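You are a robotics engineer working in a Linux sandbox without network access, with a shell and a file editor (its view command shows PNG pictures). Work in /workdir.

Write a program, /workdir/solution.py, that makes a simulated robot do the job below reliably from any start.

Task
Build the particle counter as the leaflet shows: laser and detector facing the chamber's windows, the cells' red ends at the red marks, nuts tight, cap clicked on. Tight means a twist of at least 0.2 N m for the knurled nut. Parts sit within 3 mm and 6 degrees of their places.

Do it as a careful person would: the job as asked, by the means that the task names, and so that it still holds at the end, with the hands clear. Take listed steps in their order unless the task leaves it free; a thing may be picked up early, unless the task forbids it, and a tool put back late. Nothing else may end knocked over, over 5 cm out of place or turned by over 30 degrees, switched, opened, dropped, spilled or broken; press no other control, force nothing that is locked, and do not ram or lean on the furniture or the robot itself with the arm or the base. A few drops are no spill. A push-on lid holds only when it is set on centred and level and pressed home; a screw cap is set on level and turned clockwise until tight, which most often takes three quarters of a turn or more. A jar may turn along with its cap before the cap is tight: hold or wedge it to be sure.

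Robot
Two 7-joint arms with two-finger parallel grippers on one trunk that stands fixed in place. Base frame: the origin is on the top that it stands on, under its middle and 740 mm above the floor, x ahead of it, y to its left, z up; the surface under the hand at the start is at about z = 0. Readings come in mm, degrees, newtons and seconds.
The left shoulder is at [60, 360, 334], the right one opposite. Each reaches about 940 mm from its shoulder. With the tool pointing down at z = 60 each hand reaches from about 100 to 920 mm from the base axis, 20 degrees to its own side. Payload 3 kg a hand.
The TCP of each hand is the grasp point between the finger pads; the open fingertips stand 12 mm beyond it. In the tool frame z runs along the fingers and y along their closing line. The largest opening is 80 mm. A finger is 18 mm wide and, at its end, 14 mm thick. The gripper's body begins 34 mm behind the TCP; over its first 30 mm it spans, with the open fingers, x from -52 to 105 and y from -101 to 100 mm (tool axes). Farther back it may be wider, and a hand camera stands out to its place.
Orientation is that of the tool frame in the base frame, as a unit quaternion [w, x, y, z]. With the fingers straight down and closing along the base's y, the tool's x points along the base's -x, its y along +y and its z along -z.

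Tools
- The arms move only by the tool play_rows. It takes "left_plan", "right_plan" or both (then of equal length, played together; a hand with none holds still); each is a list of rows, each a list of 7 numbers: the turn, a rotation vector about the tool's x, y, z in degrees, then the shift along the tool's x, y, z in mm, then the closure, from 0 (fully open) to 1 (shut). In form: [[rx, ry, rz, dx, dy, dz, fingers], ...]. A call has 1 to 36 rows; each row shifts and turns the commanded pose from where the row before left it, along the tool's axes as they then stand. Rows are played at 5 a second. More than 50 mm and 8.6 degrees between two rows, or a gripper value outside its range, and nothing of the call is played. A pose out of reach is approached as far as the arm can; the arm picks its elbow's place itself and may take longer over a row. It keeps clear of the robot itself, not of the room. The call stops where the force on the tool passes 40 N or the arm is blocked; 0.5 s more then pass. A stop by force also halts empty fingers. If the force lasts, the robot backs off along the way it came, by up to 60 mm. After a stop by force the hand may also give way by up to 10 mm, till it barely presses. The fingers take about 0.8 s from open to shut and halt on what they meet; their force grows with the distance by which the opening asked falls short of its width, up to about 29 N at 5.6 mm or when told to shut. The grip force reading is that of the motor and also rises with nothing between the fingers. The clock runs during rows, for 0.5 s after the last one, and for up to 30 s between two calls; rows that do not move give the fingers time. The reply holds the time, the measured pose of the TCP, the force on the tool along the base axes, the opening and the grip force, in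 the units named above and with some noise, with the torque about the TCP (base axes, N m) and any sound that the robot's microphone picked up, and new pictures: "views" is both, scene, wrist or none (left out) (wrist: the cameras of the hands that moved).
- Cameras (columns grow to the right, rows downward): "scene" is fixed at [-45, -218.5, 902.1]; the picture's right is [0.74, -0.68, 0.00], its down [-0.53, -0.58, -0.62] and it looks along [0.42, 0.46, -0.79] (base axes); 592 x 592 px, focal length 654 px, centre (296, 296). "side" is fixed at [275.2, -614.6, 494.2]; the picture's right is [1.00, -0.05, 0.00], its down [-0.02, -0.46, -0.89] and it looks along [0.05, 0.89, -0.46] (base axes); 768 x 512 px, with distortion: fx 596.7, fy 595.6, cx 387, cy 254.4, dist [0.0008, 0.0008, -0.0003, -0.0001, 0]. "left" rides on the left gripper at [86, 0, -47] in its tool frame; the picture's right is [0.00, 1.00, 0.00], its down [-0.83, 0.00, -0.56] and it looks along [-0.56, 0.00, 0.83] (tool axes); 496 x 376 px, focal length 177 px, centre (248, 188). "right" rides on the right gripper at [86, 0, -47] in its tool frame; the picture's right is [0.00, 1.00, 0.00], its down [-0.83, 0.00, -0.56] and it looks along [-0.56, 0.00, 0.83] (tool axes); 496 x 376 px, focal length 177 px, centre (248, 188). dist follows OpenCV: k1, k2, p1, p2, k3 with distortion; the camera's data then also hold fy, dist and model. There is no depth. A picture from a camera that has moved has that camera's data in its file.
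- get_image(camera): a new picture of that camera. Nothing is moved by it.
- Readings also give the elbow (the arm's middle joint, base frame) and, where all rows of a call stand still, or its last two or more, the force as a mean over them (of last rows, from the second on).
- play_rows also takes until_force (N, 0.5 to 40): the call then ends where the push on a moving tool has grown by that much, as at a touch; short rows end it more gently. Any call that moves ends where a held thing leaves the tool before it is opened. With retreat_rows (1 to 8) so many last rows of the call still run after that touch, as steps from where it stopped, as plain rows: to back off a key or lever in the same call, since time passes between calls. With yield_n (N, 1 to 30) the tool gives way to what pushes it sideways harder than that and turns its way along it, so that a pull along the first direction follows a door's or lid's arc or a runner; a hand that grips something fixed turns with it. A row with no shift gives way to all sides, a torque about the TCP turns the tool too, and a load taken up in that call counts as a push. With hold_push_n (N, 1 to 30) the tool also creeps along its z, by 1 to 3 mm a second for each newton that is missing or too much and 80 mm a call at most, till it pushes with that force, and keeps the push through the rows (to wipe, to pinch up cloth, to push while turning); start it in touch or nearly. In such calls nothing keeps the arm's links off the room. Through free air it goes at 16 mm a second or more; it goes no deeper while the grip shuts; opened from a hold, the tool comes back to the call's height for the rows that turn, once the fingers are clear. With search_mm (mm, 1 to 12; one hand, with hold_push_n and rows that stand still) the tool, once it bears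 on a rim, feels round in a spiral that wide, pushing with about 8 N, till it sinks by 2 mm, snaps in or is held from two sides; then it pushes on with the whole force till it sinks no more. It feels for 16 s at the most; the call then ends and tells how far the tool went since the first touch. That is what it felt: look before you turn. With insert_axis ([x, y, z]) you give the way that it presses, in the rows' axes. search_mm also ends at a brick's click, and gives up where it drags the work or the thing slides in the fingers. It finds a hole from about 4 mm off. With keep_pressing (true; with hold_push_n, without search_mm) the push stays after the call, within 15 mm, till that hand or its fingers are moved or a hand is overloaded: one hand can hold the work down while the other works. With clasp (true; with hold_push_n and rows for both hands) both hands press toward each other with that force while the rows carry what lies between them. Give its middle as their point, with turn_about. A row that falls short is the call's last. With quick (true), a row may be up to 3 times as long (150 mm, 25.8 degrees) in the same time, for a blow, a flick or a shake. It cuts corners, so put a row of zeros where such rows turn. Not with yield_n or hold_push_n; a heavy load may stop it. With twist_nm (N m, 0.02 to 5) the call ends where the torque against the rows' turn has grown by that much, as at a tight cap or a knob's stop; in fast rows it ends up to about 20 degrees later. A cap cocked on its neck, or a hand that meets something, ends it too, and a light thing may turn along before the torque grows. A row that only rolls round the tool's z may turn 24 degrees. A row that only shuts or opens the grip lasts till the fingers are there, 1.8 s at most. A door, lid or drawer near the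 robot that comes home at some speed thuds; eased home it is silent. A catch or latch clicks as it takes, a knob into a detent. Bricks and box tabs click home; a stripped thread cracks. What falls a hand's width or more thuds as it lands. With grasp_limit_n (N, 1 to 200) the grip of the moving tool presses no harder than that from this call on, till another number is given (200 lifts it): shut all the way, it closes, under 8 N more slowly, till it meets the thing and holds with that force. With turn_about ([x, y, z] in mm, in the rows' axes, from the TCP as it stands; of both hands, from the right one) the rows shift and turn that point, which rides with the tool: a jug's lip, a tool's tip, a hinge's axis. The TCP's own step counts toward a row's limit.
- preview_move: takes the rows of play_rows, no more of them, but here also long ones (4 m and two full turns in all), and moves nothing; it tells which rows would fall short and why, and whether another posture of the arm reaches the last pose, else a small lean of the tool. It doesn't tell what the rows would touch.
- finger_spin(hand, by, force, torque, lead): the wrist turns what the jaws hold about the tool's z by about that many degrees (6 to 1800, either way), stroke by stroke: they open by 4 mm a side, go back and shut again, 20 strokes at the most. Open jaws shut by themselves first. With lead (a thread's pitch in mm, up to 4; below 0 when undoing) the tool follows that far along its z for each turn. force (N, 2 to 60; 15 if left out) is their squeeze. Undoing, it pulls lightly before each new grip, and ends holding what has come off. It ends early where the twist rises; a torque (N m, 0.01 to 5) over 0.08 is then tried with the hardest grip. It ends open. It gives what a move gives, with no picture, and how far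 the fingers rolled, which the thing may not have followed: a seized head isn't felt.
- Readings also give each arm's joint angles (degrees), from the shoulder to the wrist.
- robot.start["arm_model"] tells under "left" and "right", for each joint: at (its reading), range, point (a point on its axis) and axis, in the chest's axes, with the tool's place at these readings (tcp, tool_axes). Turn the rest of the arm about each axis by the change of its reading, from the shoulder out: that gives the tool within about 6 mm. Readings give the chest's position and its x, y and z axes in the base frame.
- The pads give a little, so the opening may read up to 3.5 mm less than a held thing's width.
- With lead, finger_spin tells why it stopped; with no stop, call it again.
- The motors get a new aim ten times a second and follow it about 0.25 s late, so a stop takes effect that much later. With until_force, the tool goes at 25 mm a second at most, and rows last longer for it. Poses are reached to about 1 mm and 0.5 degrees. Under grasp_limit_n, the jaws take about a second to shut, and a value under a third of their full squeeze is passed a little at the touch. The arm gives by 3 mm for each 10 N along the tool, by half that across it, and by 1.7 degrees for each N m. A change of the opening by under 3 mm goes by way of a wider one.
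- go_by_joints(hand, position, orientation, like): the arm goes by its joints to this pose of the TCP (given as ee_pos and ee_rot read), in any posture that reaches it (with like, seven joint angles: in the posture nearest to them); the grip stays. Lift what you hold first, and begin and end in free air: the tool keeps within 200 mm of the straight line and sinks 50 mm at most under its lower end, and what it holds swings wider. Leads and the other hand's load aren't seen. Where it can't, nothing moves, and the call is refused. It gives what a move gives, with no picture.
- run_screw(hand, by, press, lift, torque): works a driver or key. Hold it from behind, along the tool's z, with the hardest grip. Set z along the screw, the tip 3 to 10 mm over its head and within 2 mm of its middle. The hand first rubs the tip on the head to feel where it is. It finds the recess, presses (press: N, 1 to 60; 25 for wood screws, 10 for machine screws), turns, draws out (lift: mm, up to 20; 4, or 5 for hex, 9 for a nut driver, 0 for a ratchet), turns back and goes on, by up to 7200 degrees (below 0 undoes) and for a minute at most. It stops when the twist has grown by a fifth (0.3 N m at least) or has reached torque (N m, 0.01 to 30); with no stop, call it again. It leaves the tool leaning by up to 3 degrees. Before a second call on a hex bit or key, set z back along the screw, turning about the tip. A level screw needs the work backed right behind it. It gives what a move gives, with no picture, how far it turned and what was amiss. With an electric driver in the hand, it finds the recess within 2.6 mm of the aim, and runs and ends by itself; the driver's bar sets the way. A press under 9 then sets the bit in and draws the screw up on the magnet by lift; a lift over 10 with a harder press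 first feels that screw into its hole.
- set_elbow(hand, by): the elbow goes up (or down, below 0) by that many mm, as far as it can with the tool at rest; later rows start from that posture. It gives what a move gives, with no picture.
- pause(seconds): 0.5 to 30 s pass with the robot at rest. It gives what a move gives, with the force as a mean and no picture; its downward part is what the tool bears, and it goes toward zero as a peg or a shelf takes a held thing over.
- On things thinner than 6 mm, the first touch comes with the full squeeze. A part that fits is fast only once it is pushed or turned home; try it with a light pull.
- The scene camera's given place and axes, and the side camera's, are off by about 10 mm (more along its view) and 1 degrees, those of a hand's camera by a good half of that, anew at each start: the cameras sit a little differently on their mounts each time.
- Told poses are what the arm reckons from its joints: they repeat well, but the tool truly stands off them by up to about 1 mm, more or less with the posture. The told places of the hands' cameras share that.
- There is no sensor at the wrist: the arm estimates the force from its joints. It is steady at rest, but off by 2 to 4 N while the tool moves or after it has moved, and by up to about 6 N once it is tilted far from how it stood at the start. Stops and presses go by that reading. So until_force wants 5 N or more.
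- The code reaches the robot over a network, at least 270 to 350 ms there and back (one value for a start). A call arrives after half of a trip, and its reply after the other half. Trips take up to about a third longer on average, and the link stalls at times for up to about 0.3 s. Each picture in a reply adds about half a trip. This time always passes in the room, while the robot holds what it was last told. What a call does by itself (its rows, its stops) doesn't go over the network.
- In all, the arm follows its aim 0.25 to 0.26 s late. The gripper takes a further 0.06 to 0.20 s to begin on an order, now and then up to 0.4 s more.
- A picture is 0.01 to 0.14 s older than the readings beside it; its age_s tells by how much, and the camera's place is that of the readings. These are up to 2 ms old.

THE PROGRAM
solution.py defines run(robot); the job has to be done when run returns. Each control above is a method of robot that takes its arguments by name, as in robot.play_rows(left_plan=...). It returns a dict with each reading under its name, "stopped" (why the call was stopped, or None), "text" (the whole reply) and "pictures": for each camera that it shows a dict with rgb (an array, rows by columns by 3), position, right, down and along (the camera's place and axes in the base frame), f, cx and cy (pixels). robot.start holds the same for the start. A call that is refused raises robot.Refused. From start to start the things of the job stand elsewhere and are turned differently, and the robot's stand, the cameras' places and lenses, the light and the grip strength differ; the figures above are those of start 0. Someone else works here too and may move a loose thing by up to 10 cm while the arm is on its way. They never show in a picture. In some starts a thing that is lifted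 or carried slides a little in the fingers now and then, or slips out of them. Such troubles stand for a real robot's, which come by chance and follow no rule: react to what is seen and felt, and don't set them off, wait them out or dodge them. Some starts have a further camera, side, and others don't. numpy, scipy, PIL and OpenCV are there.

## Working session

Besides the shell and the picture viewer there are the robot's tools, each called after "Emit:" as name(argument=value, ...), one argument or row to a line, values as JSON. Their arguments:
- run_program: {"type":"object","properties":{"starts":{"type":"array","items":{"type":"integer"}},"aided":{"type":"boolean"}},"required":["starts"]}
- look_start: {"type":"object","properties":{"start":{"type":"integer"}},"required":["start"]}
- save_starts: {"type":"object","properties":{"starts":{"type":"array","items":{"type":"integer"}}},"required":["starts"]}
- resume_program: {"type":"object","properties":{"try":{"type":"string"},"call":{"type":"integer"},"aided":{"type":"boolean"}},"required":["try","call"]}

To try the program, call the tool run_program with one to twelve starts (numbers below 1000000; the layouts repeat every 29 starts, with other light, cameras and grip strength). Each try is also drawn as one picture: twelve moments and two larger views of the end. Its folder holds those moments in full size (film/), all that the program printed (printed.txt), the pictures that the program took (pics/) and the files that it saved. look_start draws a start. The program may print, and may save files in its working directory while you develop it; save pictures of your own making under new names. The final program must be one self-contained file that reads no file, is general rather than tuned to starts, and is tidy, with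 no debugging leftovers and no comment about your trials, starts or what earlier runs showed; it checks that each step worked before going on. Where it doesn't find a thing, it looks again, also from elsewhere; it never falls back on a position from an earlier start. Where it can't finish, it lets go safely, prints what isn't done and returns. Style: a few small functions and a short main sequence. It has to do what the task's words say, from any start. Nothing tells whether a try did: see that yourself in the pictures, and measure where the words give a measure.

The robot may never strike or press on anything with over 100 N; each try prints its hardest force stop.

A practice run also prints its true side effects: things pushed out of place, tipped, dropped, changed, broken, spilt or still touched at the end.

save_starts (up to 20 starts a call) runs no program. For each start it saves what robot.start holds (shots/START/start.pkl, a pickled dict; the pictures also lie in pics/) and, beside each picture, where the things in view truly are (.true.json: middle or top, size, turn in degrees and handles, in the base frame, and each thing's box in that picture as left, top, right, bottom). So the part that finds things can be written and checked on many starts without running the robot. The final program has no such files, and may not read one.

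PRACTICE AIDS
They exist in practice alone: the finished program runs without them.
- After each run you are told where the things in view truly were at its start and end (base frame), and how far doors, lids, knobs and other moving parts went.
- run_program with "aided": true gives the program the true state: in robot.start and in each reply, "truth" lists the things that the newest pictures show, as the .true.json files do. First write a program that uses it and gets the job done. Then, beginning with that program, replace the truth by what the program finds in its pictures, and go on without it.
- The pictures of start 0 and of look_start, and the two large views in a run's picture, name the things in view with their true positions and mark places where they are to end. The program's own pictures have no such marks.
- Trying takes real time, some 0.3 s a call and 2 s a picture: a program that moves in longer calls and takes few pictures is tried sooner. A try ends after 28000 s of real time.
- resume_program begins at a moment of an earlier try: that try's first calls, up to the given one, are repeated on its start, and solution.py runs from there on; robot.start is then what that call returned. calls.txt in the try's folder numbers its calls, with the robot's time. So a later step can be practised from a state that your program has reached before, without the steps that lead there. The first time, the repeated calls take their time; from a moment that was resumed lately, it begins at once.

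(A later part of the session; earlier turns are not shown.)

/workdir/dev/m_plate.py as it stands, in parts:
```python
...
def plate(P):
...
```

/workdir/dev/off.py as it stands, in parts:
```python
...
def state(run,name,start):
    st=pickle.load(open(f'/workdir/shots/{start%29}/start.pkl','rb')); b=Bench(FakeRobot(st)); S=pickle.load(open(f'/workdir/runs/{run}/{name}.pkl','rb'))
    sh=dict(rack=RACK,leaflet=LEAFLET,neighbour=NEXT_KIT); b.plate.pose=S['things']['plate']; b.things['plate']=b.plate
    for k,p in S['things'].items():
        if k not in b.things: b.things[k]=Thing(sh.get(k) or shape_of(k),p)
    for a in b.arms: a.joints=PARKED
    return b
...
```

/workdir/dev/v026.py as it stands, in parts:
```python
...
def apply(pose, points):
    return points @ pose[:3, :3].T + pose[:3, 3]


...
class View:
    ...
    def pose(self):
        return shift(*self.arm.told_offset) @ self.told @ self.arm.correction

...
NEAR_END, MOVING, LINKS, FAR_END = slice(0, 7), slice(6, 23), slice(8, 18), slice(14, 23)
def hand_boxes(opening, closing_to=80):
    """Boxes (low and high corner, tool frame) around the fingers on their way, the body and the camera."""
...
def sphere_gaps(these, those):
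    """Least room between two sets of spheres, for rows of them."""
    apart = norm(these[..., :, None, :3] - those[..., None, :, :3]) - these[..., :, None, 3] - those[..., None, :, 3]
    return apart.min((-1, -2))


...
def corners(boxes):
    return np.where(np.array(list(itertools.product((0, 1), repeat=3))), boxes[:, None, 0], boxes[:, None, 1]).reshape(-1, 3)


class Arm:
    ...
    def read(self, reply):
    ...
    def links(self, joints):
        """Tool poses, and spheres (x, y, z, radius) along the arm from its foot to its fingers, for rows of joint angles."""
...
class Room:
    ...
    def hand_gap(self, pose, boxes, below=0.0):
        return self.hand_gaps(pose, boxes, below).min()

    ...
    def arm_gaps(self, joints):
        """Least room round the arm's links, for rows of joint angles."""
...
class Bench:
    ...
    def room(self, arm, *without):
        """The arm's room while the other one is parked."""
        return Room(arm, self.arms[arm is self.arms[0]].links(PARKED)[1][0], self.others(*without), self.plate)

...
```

Emit:
run_program(
  starts=[6,7,11,12,14,16,18,21,22,23,25,27],
)

```text
start 6: the program ran to its end; ended at 1718 s after 601 calls; force stops 0; side effects: none; picture: runs/026_start6/film.png
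truly, at the start (base frame, mm): focusing lens middle [398.0, 315.0, 31.0], turned -89.0 degrees; aperture plate middle [399.0, 261.0, 31.0], turned -89.0 degrees; shaping lens middle [400.0, 207.0, 31.0], turned -89.0 degrees; beam stop middle [398.0, 342.0, 31.0], turned -89.0 degrees; collecting lens middle [400.0, 234.0, 31.0], turned -89.0 degrees; detector plate middle [399.0, 288.0, 31.0], turned -89.0 degrees; laser module middle [435.0, 147.0, 18.0], turned -172.0 degrees; scattering chamber middle [259.0, 263.0, 23.0], turned -163.0 degrees; sheath sleeve middle [185.0, 279.0, 12.0], turned -123.0 degrees; sample jet middle [277.0, -222.0, 20.0], turned 143.0 degrees; exhaust capsule middle [376.0, -13.0, 36.0], turned -77.0 degrees; air pump middle [367.0, -424.0, 22.0], turned 116.0 degrees; battery cell middle [188.0, -269.0, 9.0], turned 82.0 degrees; battery cell middle [277.0, -273.0, 9.0], turned -167.0 degrees; spacer sleeve middle [157.0, -117.0, 7.0], turned 14.0 degrees; spacer sleeve middle [459.0, -319.0, 7.0], turned -147.0 degrees
truly, at the end (base frame, mm): focusing lens middle [420.0, 28.0, 29.0], turned -90.0 degrees; aperture plate middle [420.0, 6.0, 29.0], turned -90.0 degrees; shaping lens middle [420.0, -16.0, 29.0], turned -90.0 degrees; beam stop middle [420.0, -106.0, 29.0], turned -90.0 degrees; collecting lens middle [420.0, -132.0, 29.0], turned -89.0 degrees; detector plate middle [420.0, -162.0, 29.0], turned -89.0 degrees; laser module middle [420.0, 64.0, 26.0], turned -90.0 degrees; scattering chamber middle [420.0, -61.0, 31.0], turned 90.0 degrees; sheath sleeve middle [421.0, -62.0, 54.0], turned 128.0 degrees; sample jet middle [421.0, -62.0, 71.0], turned 158.0 degrees; exhaust capsule middle [327.0, -52.0, 36.0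], turned 162.0 degrees; air pump middle [327.0, -10.0, 30.0], turned -90.0 degrees; battery cell middle [309.0, 56.0, 17.0], turned -90.0 degrees; battery cell middle [345.0, 57.0, 17.0], turned -90.0 degrees; spacer sleeve middle [327.0, -102.0, 15.0], turned 59.0 degrees; spacer sleeve middle [327.0, -178.0, 15.0], turned -118.0 degrees
real 3200 s, cpu 311 s

start 7: the simulator could not run this start; take another

start 11: the simulator could not run this start; take another

start 12: the program ran to its end; ended at 982 s after 291 calls; force stops 1, the hardest at 40 N; side effects: none; picture: runs/026_start12/film.png
truly, at the start (base frame, mm): focusing lens middle [305.0, 330.0, 31.0], turned -90.0 degrees; aperture plate middle [305.0, 276.0, 31.0], turned -90.0 degrees; shaping lens middle [305.0, 222.0, 31.0], turned -90.0 degrees; beam stop middle [305.0, 357.0, 31.0], turned -90.0 degrees; collecting lens middle [305.0, 249.0, 31.0], turned -90.0 degrees; detector plate middle [305.0, 303.0, 31.0], turned -90.0 degrees; laser module middle [429.0, 122.0, 18.0], turned 169.0 degrees; scattering chamber middle [459.0, 298.0, 23.0], turned -93.0 degrees; sheath sleeve middle [403.0, 255.0, 12.0], turned 15.0 degrees; sample jet middle [349.0, 45.0, 29.0], turned -11.0 degrees; exhaust capsule middle [158.0, 203.0, 28.0], turned -91.0 degrees; air pump middle [120.0, -238.0, 22.0], turned -92.0 degrees; battery cell middle [329.0, -278.0, 9.0], turned -146.0 degrees; battery cell middle [310.0, -203.0, 9.0], turned -82.0 degrees; spacer sleeve middle [204.0, -56.0, 7.0], turned 69.0 degrees; spacer sleeve middle [375.0, -211.0, 7.0], turned 117.0 degrees
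truly, at the end (base frame, mm): focusing lens middle [370.0, 78.0, 29.0], turned -90.0 degrees; aperture plate middle [370.0, 56.0, 29.0], turned -90.0 degrees; shaping lens middle [370.0, 34.0, 29.0], turned -90.0 degrees; beam stop middle [370.0, -56.0, 29.0], turned -90.0 degrees; collecting lens middle [370.0, -82.0, 29.0], turned -90.0 degrees; detector plate middle [370.0, -112.0, 29.0], turned -90.0 degrees; laser module middle [370.0, 114.0, 26.0], turned -90.0 degrees; scattering chamber middle [370.0, -11.0, 31.0], turned -90.0 degrees; sheath sleeve middle [370.0, -12.0, 54.0], turned -45.0 degrees; sample jet middle [330.0, 49.0, 16.0], turned -60.0 degrees; exhaust capsule middle [158.0, 203.0, 28.0], turned -91.0 degrees; air pump middle [120.0, -238.0, 22.0], turned -92.0 degrees; battery cell middle [329.0, -278.0, 9.0], turned -146.0 degrees; battery cell middle [310.0, -203.0, 9.0], turned -82.0 degrees; spacer sleeve middle [204.0, -56.0, 7.0], turned 69.0 degrees; spacer sleeve middle [375.0, -211.0, 7.0], turned 117.0 degrees
Not done: jet, cap, cell 1, cell 2, spacer 1, spacer 2, capsule, pump, board, nut 1, nut 2 (the left arm was stopped on its way).
real 2661 s, cpu 355 s

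start 14: the program ran to its end; ended at 188 s after 70 calls; force stops 0; side effects: none; picture: runs/026_start14/film.png
truly, at the start (base frame, mm): focusing lens middle [307.0, 255.0, 31.0], turned -76.0 degrees; aperture plate middle [320.0, 202.0, 31.0], turned -76.0 degrees; shaping lens middle [334.0, 150.0, 31.0], turned -76.0 degrees; beam stop middle [300.0, 281.0, 31.0], turned -76.0 degrees; collecting lens middle [327.0, 176.0, 31.0], turned -76.0 degrees; detector plate middle [314.0, 229.0, 31.0], turned -76.0 degrees; laser module middle [199.0, 187.0, 18.0], turned 54.0 degrees; scattering chamber middle [55.0, 176.0, 23.0], turned -82.0 degrees; sheath sleeve middle [574.0, 212.0, 12.0], turned -40.0 degrees; sample jet middle [204.0, 312.0, 20.0], turned -77.0 degrees; exhaust capsule middle [145.0, -4.0, 28.0], turned -142.0 degrees; air pump middle [204.0, -45.0, 22.0], turned -152.0 degrees; battery cell middle [56.0, -127.0, 9.0], turned -81.0 degrees; battery cell middle [319.0, -268.0, 9.0], turned -83.0 degrees; spacer sleeve middle [413.0, 160.0, 7.0], turned 48.0 degrees; spacer sleeve middle [353.0, -258.0, 7.0], turned -1.0 degrees
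truly, at the end (base frame, mm): focusing lens middle [307.0, 255.0, 31.0], turned -76.0 degrees; aperture plate middle [320.0, 202.0, 31.0], turned -76.0 degrees; shaping lens middle [334.0, 150.0, 31.0], turned -76.0 degrees; beam stop middle [300.0, 281.0, 31.0], turned -76.0 degrees; collecting lens middle [327.0, 176.0, 31.0], turned -76.0 degrees; detector plate middle [314.0, 229.0, 31.0], turned -76.0 degrees; laser module middle [199.0, 187.0, 18.0], turned 54.0 degrees; scattering chamber middle [55.0, 176.0, 23.0], turned -82.0 degrees; sheath sleeve middle [574.0, 212.0, 12.0], turned -40.0 degrees; sample jet middle [204.0, 312.0, 20.0], turned -77.0 degrees; exhaust capsule middle [145.0, -4.0, 28.0], turned -142.0 degrees; air pump middle [204.0, -45.0, 22.0], turned -152.0 degrees; battery cell middle [56.0, -127.0, 9.0], turned -81.0 degrees; battery cell middle [319.0, -268.0, 9.0], turned -83.0 degrees; spacer sleeve middle [413.0, 160.0, 7.0], turned 48.0 degrees; spacer sleeve middle [353.0, -258.0, 7.0], turned -1.0 degrees
Not done: chamber, laser, white lens, red lens, blue lens, green lens, purple lens, yellow lens, sleeve, jet, cap, cell 1, cell 2, spacer 1, spacer 2, capsule, pump, board, nut 1, nut 2 (the left arm was stopped on its way).
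real 333 s, cpu 49 s

start 16: the program ran to its end; ended at 1671 s after 505 calls; force stops 0; side effects: none; picture: runs/026_start16/film.png
truly, at the start (base frame, mm): focusing lens middle [338.0, 266.0, 31.0], turned -108.0 degrees; aperture plate middle [321.0, 215.0, 31.0], turned -108.0 degrees; shaping lens middle [304.0, 163.0, 31.0], turned -108.0 degrees; beam stop middle [347.0, 292.0, 31.0], turned -108.0 degrees; collecting lens middle [313.0, 189.0, 31.0], turned -108.0 degrees; detector plate middle [330.0, 240.0, 31.0], turned -108.0 degrees; laser module middle [191.0, 264.0, 18.0], turned -96.0 degrees; scattering chamber middle [471.0, 172.0, 23.0], turned 2.0 degrees; sheath sleeve middle [124.0, 200.0, 12.0], turned -9.0 degrees; sample jet middle [402.0, -77.0, 28.0], turned -128.0 degrees; exhaust capsule middle [454.0, 84.0, 36.0], turned -36.0 degrees; air pump middle [505.0, -333.0, 22.0], turned 89.0 degrees; battery cell middle [220.0, -180.0, 9.0], turned -93.0 degrees; battery cell middle [278.0, -213.0, 9.0], turned 147.0 degrees; spacer sleeve middle [473.0, -129.0, 7.0], turned 141.0 degrees; spacer sleeve middle [70.0, 57.0, 7.0], turned 72.0 degrees
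truly, at the end (base frame, mm): focusing lens middle [420.0, 28.0, 29.0], turned -90.0 degrees; aperture plate middle [420.0, 6.0, 29.0], turned -90.0 degrees; shaping lens middle [420.0, -16.0, 29.0], turned 90.0 degrees; beam stop middle [420.0, -106.0, 29.0], turned -90.0 degrees; collecting lens middle [420.0, -132.0, 29.0], turned -90.0 degrees; detector plate middle [420.0, -162.0, 29.0], turned -90.0 degrees; laser module middle [420.0, 64.0, 26.0], turned -89.0 degrees; scattering chamber middle [420.0, -61.0, 31.0], turned -90.0 degrees; sheath sleeve middle [420.0, -61.0, 54.0], turned -99.0 degrees; sample jet middle [371.0, -77.0, 16.0], turned -90.0 degrees; exhaust capsule middle [491.0, 305.0, 28.0], turned -21.0 degrees; air pump middle [505.0, -333.0, 22.0], turned 89.0 degrees; battery cell middle [229.0, -215.0, 9.0], turned -120.0 degrees; battery cell middle [335.0, -464.0, 9.0], turned 30.0 degrees; spacer sleeve middle [451.0, 184.0, 7.0], turned 156.0 degrees; spacer sleeve middle [70.0, 57.0, 7.0], turned 72.0 degrees
Not done: jet, cap, cell 1, cell 2, spacer 1, spacer 2, capsule, pump, board, nut 1, nut 2 (the jet does not get to its place).
real 3238 s, cpu 512 s

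start 18: the simulator could not run this start; take another

start 21: the simulator could not run this start; take another

start 22: the simulator could not run this start; take another

start 23: the simulator could not run this start; take another

start 25: the simulator could not run this start; take another

start 27: the simulator could not run this start; take another
```

```bash
cd /workdir; free -m; ls -d runs/026*; ls runs/026_start7 2>/dev/null; cp solution.py dev/v026.py; dev/L 026_start14 0 9999 | tail -12
```

```text
               total        used        free      shared  buff/cache   available
Mem:            3984         278        3793          13          72        3705
Swap:              0           0           0
runs/026_start11
runs/026_start12
runs/026_start14
runs/026_start16
runs/026_start18
runs/026_start21
runs/026_start22
runs/026_start23
runs/026_start25
runs/026_start27
runs/026_start6
runs/026_start7
found.pkl
log.txt
pics
printed.txt
solution.py
swings.txt
169 stand surveyed 0.64 [232.4 49.5 11.1] 1.00
169 tray surveyed 0.50 [263.9 -315.7 10.5] 1.00
169 cell 1 surveyed 0.64 [56.1 -126.8 8.9] 1.00
169 cell 2 surveyed 0.66 [318.7 -267.8 8.9] 1.00
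169 capsule surveyed 0.55 [144.9 -4.2 27.5] 1.00
169 spacer 1 surveyed 0.58 [412.7 159.5 7.0] 1.00
169 spacer 2 surveyed 0.56 [352.9 -258.4 7.0] 1.00
169 cap surveyed 0.74 [452.3 134.4 7.0] 1.00
169 jet surveyed 0.35 [203.6 311.5 20.1] -1.00
188 STOPPED left [33.0 -14.0 4.0 163.0 -5.0 55.0 -189.0] [59.0 9.0 -67.0 162.0 -150.0 -28.0 -1.0] [62.0 9.0 -70.0 163.0 -147.0 -27.0 -5.0]
      > the left forearm leant on something, up to 14 N
      > stops so far: 1
```

```bash
cd /workdir; dev/L 026_start6 0 9999 "strokes 5 0.20 None\| down None\| shut \| plan \|DONE" | awk '{printf "%s | ",$0} NR%2==0{print ""}' | cut -c1-200 | head -70
```

```text
120 found 26 | 120 board surveyed 0.56 [362.7 -333.7 6.0] 1.00 | 
120 chamber surveyed 0.45 [260.1 264.4 23.1] 1.00 | 120 pump surveyed 0.64 [367.7 -423.4 21.9] 1.00 | 
120 nut 1 surveyed 0.58 [128.6 -72.2 7.1] 1.00 | 120 nut 2 surveyed 0.58 [349.7 -231.6 7.1] 1.00 | 
120 rack surveyed 0.58 [400.1 275.3 10.5] 1.00 | 120 laser surveyed 0.68 [436.0 147.1 18.0] 1.00 | 
120 sleeve surveyed 0.49 [185.7 280.4 11.5] 1.00 | 120 stand surveyed 0.62 [233.9 50.9 11.0] 1.00 | 
120 tray surveyed 0.52 [263.1 -340.2 10.5] 1.00 | 120 cell 1 surveyed 0.71 [278.1 -271.9 8.9] 1.00 | 
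120 cell 2 surveyed 0.69 [187.9 -268.8 8.9] 1.00 | 120 capsule surveyed 0.43 [376.9 -12.6 35.5] 1.00 | 
120 spacer 1 surveyed 0.69 [156.9 -116.5 7.0] 1.00 | 120 spacer 2 surveyed 0.66 [459.2 -318.1 7.0] 1.00 | 
120 cap surveyed 0.76 [477.8 266.6 7.0] 1.00 | 120 jet surveyed 0.38 [277.6 -221.1 20.0] 1.00 | 
172 jet located [35.1 33.7] [278.0 -221.3 20.1] [0 0 1.0] | 172 surveyed | 
179 capsule seen 0.48 [-0.4 -0.2 0 0 0 -0.2] | 190 capsule in hand 0.36 0.48 0.48 [-0.9 0.2 0 0 -0.4 0] | 
      > head pan, tilt: [-2.9, 66.6] | 195 capsule lowered F [0.3 0.7 -0.2] [2.3 -1.0 0.4]  | 
199 capsule seen 0.56 [0.6 -0.5 0 0 0 -0.2] | 205 chamber seen 0.67 [-0.6 0.9 0 0 0 -0.2] | 
216 chamber in hand 0.39 0.55 0.55 [-0.1 0.3 -0.3 0.2 -0.1 0] |       > head pan, tilt: [-2.9, 66.6] | 
221 chamber lowered F [0.3 0.2 -0.3] [0.6 -0.5 0.3]  | 225 chamber seen 0.52 [-0.2 -0.2 0 0 0 0] | 
232 laser seen -0.20 [-1.2 1.6 0 0 0 0.7] | 232 laser TROUBLE Lost laser | 
251 laser located [69.8 -9.9] [507.3 155.3 18.0] [0 0 1.0] | 256 laser seen 0.60 [0 0.2 0 0 0 -0.1] | 
268 laser in hand 0.67 0.73 0.73 [-0.3 0.1 0.1 0 0.3 0] |       > head pan, tilt: [-2.9, 66.6] | 
274 laser lowered F [0.5 0.1 -0.1] [-0.1 -0.8 1.5]  | 279 laser seen 0.78 [0.1 0.5 0 0 0 0.1] | 
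285 white lens seen 0.57 [0 0.2 0 0 0 -0.4] | 297 white lens in hand 0.40 0.54 0.54 [-3.5 0 2.0 0 2.3 0] | 
297 white lens SLID | 300 white lens in hand 0.53 0.53 0.53 [-0.7 0 0.5 0 0.7 0] | 
      > head pan, tilt: [-2.9, 66.6] | 307 white lens lowered F [-0.1 -2.6 3.8] [1.5 -3.6 0.9]  | 
      > the left tool went since the first touch: [-0.3, -1.2, -0.2] |       > head pan, tilt: [-2.9, 66.6] | 
325 white lens pressed None [-0.2 -2.5 -2.1] [-0.4 -4.8 6.7]  | 330 white lens seen 0.59 [0.2 -0.7 0 0 0 0.6] | 
342 red lens seen 0.60 [-0.7 0.5 0 0 0 -0.5] | 353 red lens in hand 0.45 0.54 0.54 [-1.1 0.2 0.4 -0.1 1.6 0] | 
      > head pan, tilt: [-2.9, 66.6] | 359 red lens lowered F [0.4 -0.2 -0.3] [1.2 -1.6 1.6]  | 
394 red lens seen 0.56 [0.1 0.4 0 0 0 -1.2] | 401 blue lens seen 0.63 [-0.9 0.4 0 0 0 -1.1] | 
413 blue lens in hand 0.57 0.65 0.65 [-1.1 0.1 0.5 0 0.4 0] |       > head pan, tilt: [-2.9, 66.6] | 
419 blue lens lowered F [0.4 0.4 -0.4] [0.8 -1.4 0.6]  | 423 blue lens seen 0.60 [0.2 0 0 0 0 -0.9] | 
430 green lens seen 0.55 [-0.7 0.1 0 0 0 -0.9] | 443 green lens in hand 0.53 0.59 0.59 [-0.9 0.1 0.3 -0.1 0.3 0] | 
      > head pan, tilt: [-2.9, 66.6] | 448 green lens lowered F [0.1 -0.1 -0.2] [1.7 -1.4 -0.3]  | 
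453 green lens seen 0.54 [0.5 0.1 0 0 0 -0.3] | 460 purple lens seen 0.58 [-0.4 0.4 0 0 0 -2.1] | 
471 purple lens in hand 0.62 0.65 0.65 [0 0.1 -0.1 0 0.3 0] |       > head pan, tilt: [-2.9, 66.6] | 
477 purple lens lowered F [0.1 0.1 -0.3] [0.3 -1.1 1.4]  | 482 purple lens seen 0.59 [0.3 -0.1 0 0 0 1.1] | 
490 yellow lens seen 0.68 [-0.9 0 0 0 0 0.2] | 504 yellow lens in hand 0.49 0.58 0.58 [-1.1 0.2 0.3 0 0.7 0] | 
      > head pan, tilt: [-2.9, 66.6] | 509 yellow lens lowered F [-0.1 0 -0.4] [1.2 -1.5 0.4]  | 
514 yellow lens seen 0.62 [0.4 0.3 0 0 0 -0.1] | 547 sleeve seen 0.67 [-0.6 -0.6 0 0 0 0.5] | 
560 sleeve in hand 0.34 0.35 0.41 [2.5 0 -2.1 0 3.5 0] |       > head pan, tilt: [-2.9, 66.6] | 
565 sleeve lowered F [0.1 -0.2 -0.3] [1.5 -0.9 1.7]  | 570 sleeve seen 0.41 [-0.1 -0.8 0 0 0 0.5] | 
582 jet seen 0.34 [-0.1 -0.3 0 0 0 0.3] | 592 jet in hand 0.34 0.41 0.41 [-0.3 0.1 -0.5 0 -1.7 0] | 
      > head pan, tilt: [-2.9, 66.6] | 598 jet lowered F [0.3 -0.4 -0.4] [-1.8 -0.9 2.2]  | 
630 jet seen 0.41 [0.3 0.5 0 0 0 -0.4] | 666 cap seen 0.74 [0.1 -0.3 0 0 0 -0.4] | 
678 cap in hand 0.22 0.34 0.34 [0.8 0 -1.0 0 -2.4 0] |       > head pan, tilt: [-2.9, 66.6] | 
683 cap lowered F [0.2 -0.2 0.9] [-1.6 0.1 1.5]  |       > head pan, tilt: [-2.9, 66.6] | 
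      > heard: snap | 686 cap pressed None [1.3 -1.7 -0.4] [-4.1 4.4 23.2]  | 
692 cap seen 0.69 [1.1 0.2 0 0 0 0.2] | 702 cell 1 seen 0.65 [0.1 -0.2 0 0 0 -0.3] | 
712 cell 1 in hand 0.54 0.61 0.61 [0.5 0.1 -0.8 0 0.3 0] |       > head pan, tilt: [-2.9, 66.6] | 
718 cell 1 lowered F [-0.1 -0.2 -0.4] [-0.2 0.8 1.6]  | 723 cell 1 seen 0.59 [1.0 0.1 0 0 0 0.5] | 
723 cell 2 no plan | 743 cell 2 seen 0.84 [-0.5 0.5 0 0 0 0.2] | 
755 cell 2 in hand 0.56 0.69 0.69 [-2.7 -0.3 1.7 -0.2 -6.1 0.1] | 755 cell 2 SLID | 
758 cell 2 in hand 0.64 0.68 0.68 [1.1 -0.2 -0.8 0 6.1 -0.1] |       > head pan, tilt: [-2.9, 66.6] | 
764 cell 2 lowered F [-0.3 0.2 -2.0] [-0.1 -0.8 3.2]  | 769 cell 2 seen 0.84 [1.7 0.2 -1.7 -0.1 0 -0.1] | 
833 cell 2 seen 0.75 [0 0.2 0 0.1 0 0.1] | 877 cell 2 in hand 0.56 0.73 0.73 [0.8 0.1 -1.0 0 1.0 0] | 
      > head pan, tilt: [-2.9, 66.6] | 882 cell 2 lowered F [0.1 0.2 0] [-1.1 -1.3 2.9]  | 
886 cell 2 seen 0.72 [-0.6 0.4 0.2 -0.1 0 -0.4] | 893 spacer 1 seen 0.56 [0.8 -0.2 0 0 0 -0.2] | 
905 spacer 1 in hand 0.47 0.57 0.57 [-1.4 0 0.8 0 2.2 0] |       > head pan, tilt: [-2.9, 66.6] | 
911 spacer 1 lowered F [0.3 -0.2 -0.1] [-0.5 -2.1 2.0]  | 915 spacer 1 seen 0.64 [-0.2 -0.1 0 0 0 0.2] | 
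928 spacer 2 seen 0.60 [0.2 0.2 0 0 0 -0.3] | 939 spacer 2 in hand 0.40 0.55 0.55 [-1.5 0 0.6 0 3.0 0] | 
      > head pan, tilt: [-2.9, 66.6] | 945 spacer 2 lowered F [0.2 -0.3 0.1] [0 -0.8 2.3]  | 
949 spacer 2 seen 0.51 [0.6 -0.6 0 0 0 0.2] | 958 capsule seen 0.72 [-0.9 -0.4 0 0 0 0.3] | 
972 capsule in hand 0.43 0.55 0.55 [-1.4 0.1 0.5 0 -0.2 0] |       > head pan, tilt: [-2.9, 66.6] | 
978 capsule lowered F [0 -0.3 0.4] [0.9 1.6 2.3]  | 982 capsule seen 0.30 [0.4 -0.2 0 0 0 -0.1] | 
995 pump seen 0.67 [0 1.1 0 0 0 -0.7] | 1008 pump in hand 0.43 0.59 0.59 [-1.1 0.3 0.5 0.1 -1.7 0] | 
      > head pan, tilt: [-2.9, 66.6] | 1014 pump lowered F [0.2 -0.2 0.2] [1.2 -2.3 1.3]  | 
1018 pump seen 0.54 [-0.7 -0.1 0 0 0 -0.9] | 1029 board seen 0.58 [0.4 -0.3 0 0 0 0] | 
1041 board in hand 0.48 0.51 0.51 [-0.4 0 0 -0.1 -0.4 0.1] |       > head pan, tilt: [-2.9, 66.6] | 
1047 board lowered F [-0.1 -0.7 -0.1] [0.5 -1.0 1.3]  | 1051 board seen 0.52 [0.5 -0.5 0 0 0 -0.1] | 
1058 nut 1 seen 0.59 [0.2 -0.1 0 0 0 -0.5] | 1070 nut 1 in hand 0.40 0.47 0.47 [0 0.1 -0.4 0 -1.3 0] | 
      > head pan, tilt: [-2.9, 66.6] | 1075 nut 1 lowered F [0.2 0 -0.1] [-1.7 -0.3 1.5]  | 
1080 nut 1 seen 0.57 [0.1 -0.2 0 0 0 -0.3] | 1080 nut 1 turn left 28.00 7.41 [0.2 1.0] | 
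```

```bash
cd /workdir; for r in 7 11 18 21 22 23 25 27; do echo $r $(tail -1 runs/026_start$r/log.txt | cut -c1-60); done; cat > dev/t22.py <<'EOF'
exec(open('/workdir/dev/off.py').read())
for run,st,s,q in (('026_start14',14,'left',[62,9,-70,163,-147,-27,-5]),):
    b=state(run,'found',st); a=b.arms[s=='right']; T,sp=a.links(np.array(q,float)); sp=sp[0]; print(b.plate.pose[:3,3],T[0,:3,3].round()); print(sp[6:18].round()); print(b.room(a).arm_gaps(np.array(q,float)))
EOF
python dev/t22.py; dev/L 026_start12 0 9999 "lens\|head pan\|surveyed" | cut -c1-150 | head -50
```

```text
7 244 jet located [13.6] [374.6 438.4 7.8] [-0.0 1.0 0.0]
11 839 green lens plan left 0.07 2.66 0.21
18 346 white lens no plan
21 453 chamber no plan
22 560 jet no plan
23 800 capsule DONE install
25 882 nut 1 plan left 0.01 0.47 0.38
27 254 chamber lifted None -0.10
[370.56 -50.37   0.  ] [233. 322. 106.]
[[ 69. 343. 453.  75.]
 [ 76. 330. 551.  72.]
 [157. 382. 650.  68.]
 [171. 274. 634.  68.]
 [263. 351. 581.  70.]
 [287. 357. 504.  72.]
 [334. 331. 437.  60.]
 [357. 336. 365.  58.]
 [382. 346. 289.  62.]
 [323. 405. 290.  74.]
 [266. 352. 342.  56.]
 [256. 343. 268.  60.]]
[11.69]
124 found 26
169 jet located [14.1 14.9] [301.0 331.5 20.0] [0 0 1.0]
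208 jet located [-5.9] [321.7 321.0 7.8] [0 1.0 0]
225 jet located [-5.9] [314.3 247.3 7.8] [0 1.0 0]
319 jet located [-5.9] [314.9 355.1 20.1] [0 0 1.0]
337 jet located [9.5] [332.8 366.1 24.3] [0.2 0.5 0.9]
356 jet located [13.4] [390.5 126.8 15.8] [0 1.0 0]
375 jet located [34.5] [612.1 602.6 7.8] [0 1.0 0]
375 chamber plan left 0.00 0.18 0.17
385 chamber seen 0.82 [-0.1 -0.2 0 0 0 -0.2]
389 chamber left down None [0.4 -0.2 0.1 0.1 0.1 0.2] slant -1.00
391 chamber shut 0.00 [0.4 -0.2 -0.1 0.1 0.1 0.2] [1.3 0.6 -0.7]
398 chamber in hand 0.52 0.56 0.56 [0 0 -0.1 0 0.6 0]
404 chamber lowered F [0.3 -0.3 0] [0.8 2.0 0.4] 
408 chamber seen 0.62 [-0.1 -0.7 0 0 0 -0.4]
408 chamber DONE install
408 laser plan right 0.00 0.32 0.36
450 laser seen 0.57 [0.2 0.4 0 0 0 -0.2]
454 laser right down None [0.1 0.3 -0.4 0.2 0.1 0] slant -1.00
455 laser shut 0.30 [0.1 0.2 -0.3 0.2 0.1 0] [-1.5 1.0 0.3]
462 laser in hand 0.53 0.60 0.60 [-0.1 0.1 -0.4 0 1.0 0]
468 laser lowered F [0 0.2 -0.2] [-1.6 0.9 -0.1] 
473 laser seen 0.60 [0.6 -0.3 0 0 0 -1.2]
473 laser DONE install
      > the right tool went since the first touch: [-0.4, 4.8, -0.1]
      > the right tool went since the first touch: [0.5, -0.5, -3.6]
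      > the right tool went since the first touch: [-0.7, 0.1, -0.4]
760 sleeve plan right 0.54 0.29 0.11
768 sleeve seen 0.41 [0 0 0 0 0 -0.4]
772 sleeve right down None [0.4 0.2 0.8 -0.1 0.2 -0.2] slant -1.00
773 sleeve shut -1.20 [0.2 0.2 0.5 0 0.2 -0.2] [-1.0 1.0 -0.8]
779 sleeve in hand 0.58 0.59 0.59 [-0.2 0 0.2 0 -0.3 0]
785 sleeve lowered F [0.1 0.4 -0.4] [-1.4 -0.2 1.0] 
789 sleeve seen 0.39 [-0.6 -0.3 0 0 0 -0.5]
789 sleeve DONE install
789 jet no plan
789 jet TROUBLE Trouble the jet cannot be gripped
881 jet located [35.7 36.2] [613.9 599.6 7.8] [0 1.0 0]
881 jet no plan
881 jet TROUBLE Trouble the jet cannot be gripped
916 jet located [35.1 37.5] [612.9 596.8 7.8] [0 1.0 0]
916 jet no plan
916 jet TROUBLE Trouble the jet cannot be gripped
936 jet located [36.6 37.0] [613.1 594.3 7.8] [0 1.0 0]
936 jet no plan
936 jet TROUBLE Trouble the jet cannot be gripped
957 jet located [34.4 37.0] [613.2 590.8 7.8] [0 1.0 0]
957 jet no plan
957 jet TROUBLE Trouble the jet cannot be gripped
976 STOPPED left [55.0 26.0 -61.0 138.0 -3.0 22.0 75.0] [44.0 25.0 -51.0 131.0 -11.0 30.0 91.0] [45.0 25.0 -51.0 131.0 -10.0 30.0 91.0]
```

View /workdir/runs/026_start14/film.png

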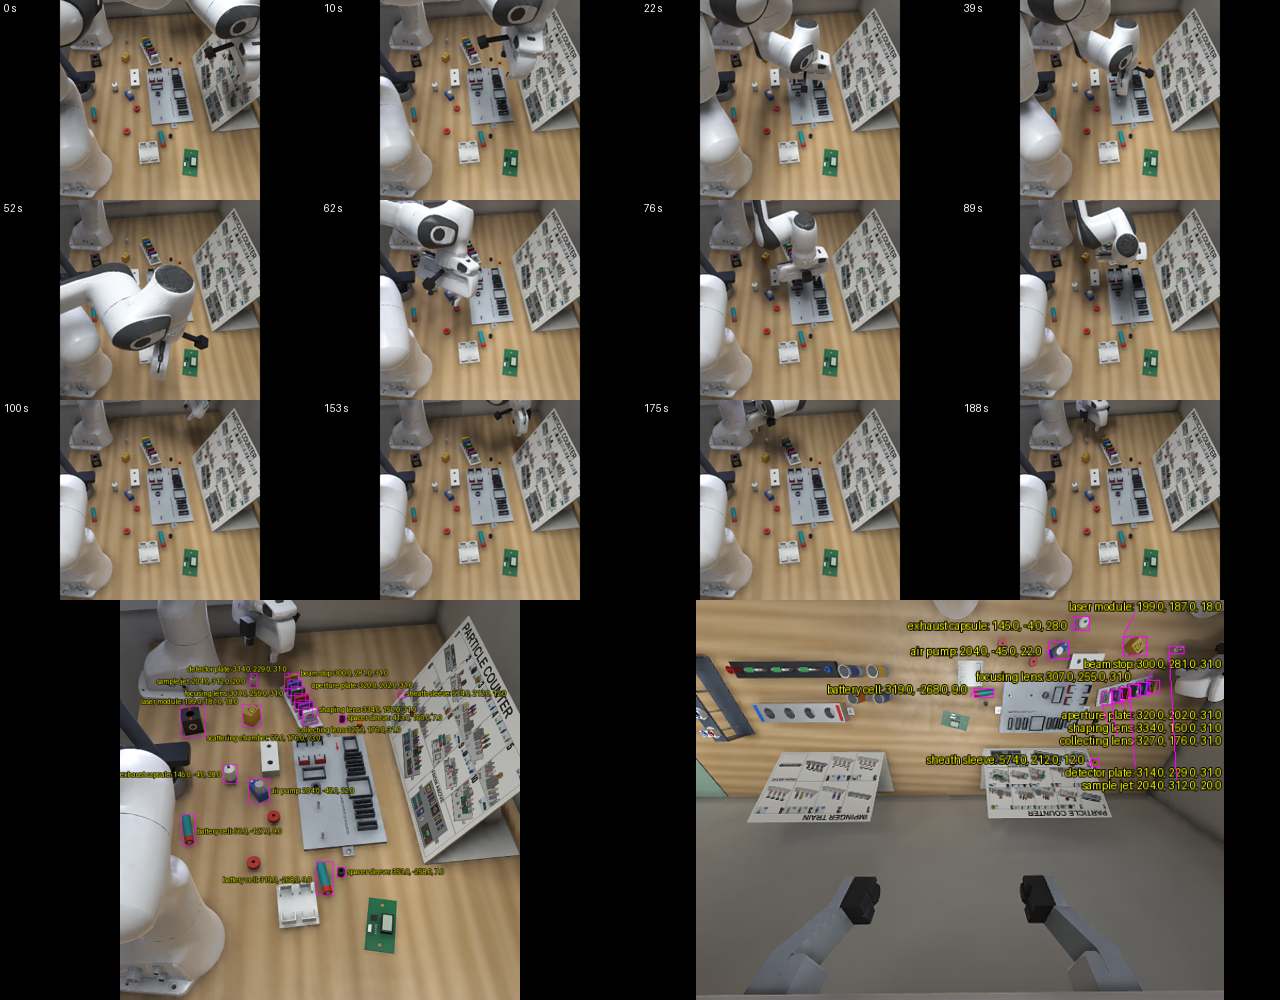

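```bash
cd /workdir; cat > dev/t22.py <<'EOF'
exec(open('/workdir/dev/off.py').read())
b=state('026_start14','found',14); a=b.arms[0]; room=b.room(a); hb=hand_boxes(80)
line=np.linspace([33,-14,4,163,-5,55,-189],[59,9,-67,162,-150,-28,-1],11); T,S=a.links(line)
for t,sp,q in zip(T,S,line):
    print(t[:3,3].round(),'own',sphere_gaps(sp[FAR_END],sp[NEAR_END]).round(),'fore',sphere_gaps(sp[12:14],sp[NEAR_END]).round(),'ymax',(sp[6:18,1]+sp[6:18,3]).max().round(),'gaps',room.arm_gaps(q).round(),round(room.hand_gap(t,hb,20)))
b=state('026_start12','found',12); a=b.arms[0]; print(b.plate.pose[:3,3]); T,S=a.links(np.array([45,25,-51,131,-10,30,91.])); print(T[0,:3,3],(S[0,6:18,1]+S[0,6:18,3]).max(),apply(T[0],corners(hb))[:,1].max())
EOF
python dev/t22.py; grep -h -A3 STOPPED runs/026_start*/log.txt | cut -c1-200; tail -3 runs/026_start14/calls.txt; tail -8 runs/026_start14/swings.txt | cut -c1-160
```

```text
[283. 210. 149.] own 148.0 fore 107.0 ymax 466.0 gaps [32.] 18
[327. 223. 142.] own 153.0 fore 121.0 ymax 469.0 gaps [29.] 18
[362. 230. 135.] own 143.0 fore 132.0 ymax 471.0 gaps [27.] 18
[387. 231. 129.] own 133.0 fore 142.0 ymax 472.0 gaps [26.] 18
[399. 230. 122.] own 123.0 fore 149.0 ymax 472.0 gaps [26.] 18
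[397. 230. 114.] own 113.0 fore 153.0 ymax 471.0 gaps [27.] 18
[383. 233. 105.] own 103.0 fore 155.0 ymax 469.0 gaps [29.] 18
[356. 242.  98.] own 93.0 fore 153.0 ymax 466.0 gaps [32.] 18
[320. 261.  94.] own 85.0 fore 148.0 ymax 462.0 gaps [36.] 18
[277. 289.  97.] own 56.0 fore 136.0 ymax 457.0 gaps [40.] 18
[232. 327. 108.] own 19.0 fore 122.0 ymax 480.0 gaps [13.] 18
[321.1    0.13   0.  ]
[597.74 460.86 145.38] 520.1874262572801 495.1832030133008
290 STOPPED left [-40.0 -12.0 19.0 161.0 63.0 10.0 34.0] [38.0 -39.0 -18.0 159.0 -24.0 47.0 37.0] [36.0 -38.0 -16.0 159.0 -22.0 46.0 36.0]
      > heard: thud
      > stopped (left hand): the held thing left the tool; the commanded pose is now the measured one
290 chamber not in the hand -44.00
--
976 STOPPED left [55.0 26.0 -61.0 138.0 -3.0 22.0 75.0] [44.0 25.0 -51.0 131.0 -11.0 30.0 91.0] [45.0 25.0 -51.0 131.0 -10.0 30.0 91.0]
      > head pan, tilt: [6.5, 63.6]
      > stops so far: 1, the hardest at 40 N
      > stopped (left hand): the force on the tool passed its limit at 40 N (the readings are from after the stop); the commanded pose is now the measured one
--
188 STOPPED left [33.0 -14.0 4.0 163.0 -5.0 55.0 -189.0] [59.0 9.0 -67.0 162.0 -150.0 -28.0 -1.0] [62.0 9.0 -70.0 163.0 -147.0 -27.0 -5.0]
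      > the left forearm leant on something, up to 14 N
      > stops so far: 1
      > stopped (left hand): the arm was blocked (forearm on something outside); the commanded pose is now the measured one
--
196 STOPPED left [40.0 18.0 -56.0 159.0 -91.0 25.0 34.0] [49.0 40.0 -65.0 155.0 -118.0 -2.0 54.0] [42.0 21.0 -58.0 159.0 -95.0 21.0 35.0]
      > stops so far: 1, the hardest at 40 N
      > stopped (left hand): the force on the tool passed its limit at 40 N (the readings are from after the stop); the commanded pose is now the measured one
196 chamber TROUBLE Trouble the left arm was stopped on its way
68 181.3 s go_by_joints
69 182.3 s play_rows
70 188.1 s go_by_joints
left 52.4 -14.7 12.7 156.7 -0.4 68.7 -5.6 13.2 9.6 3.8 137.8 -1.6 33.1 19.0 14.2 9.7 2.7 137.8 -1.1 33.2 18.6 ok
left 14.2 9.5 2.7 137.9 -1.1 32.9 18.6 -0.5 -13.0 17.7 143.6 21.4 45.5 103.0 1.7 -12.9 15.5 143.7 20.6 45.2 103.7 ok
left 1.7 -12.9 15.5 143.7 20.6 45.2 103.7 25.8 13.3 -9.7 132.6 26.3 31.7 95.0 24.8 13.4 -8.8 132.5 26.0 31.9 94.9 ok
left 24.9 13.4 -8.9 132.6 25.9 31.8 95.0 0.5 -12.8 16.6 143.6 21.0 45.5 103.0 0.5 -13.0 16.5 143.8 21.3 45.4 102.7 ok
left 0.5 -13.0 16.5 143.8 21.3 45.4 102.7 6.3 14.5 5.6 130.7 -3.1 34.6 -85.0 6.8 14.3 5.0 131.1 -2.7 34.1 -85.2 ok
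left 6.8 14.3 5.0 131.1 -2.8 34.1 -85.1 -38.7 9.0 77.5 163.6 151.5 -29.1 -173.0 -38.7 8.9 77.4 163.7 151.5 -29.0 -173.1 ok
left -38.7 8.9 77.3 163.7 151.4 -29.0 -173.0 33.3 -14.6 3.4 162.8 -5.1 55.0 -189.0 33.0 -14.6 3.5 162.9 -5.0 54.9 -189.4 ok
left 33.0 -14.5 3.5 162.9 -5.0 54.9 -189.3 59.4 8.8 -67.4 162.3 -149.9 -28.0 -1.0 61.6 8.7 -70.3 163.0 -147.2 -27.4 -5.4 stopped
```

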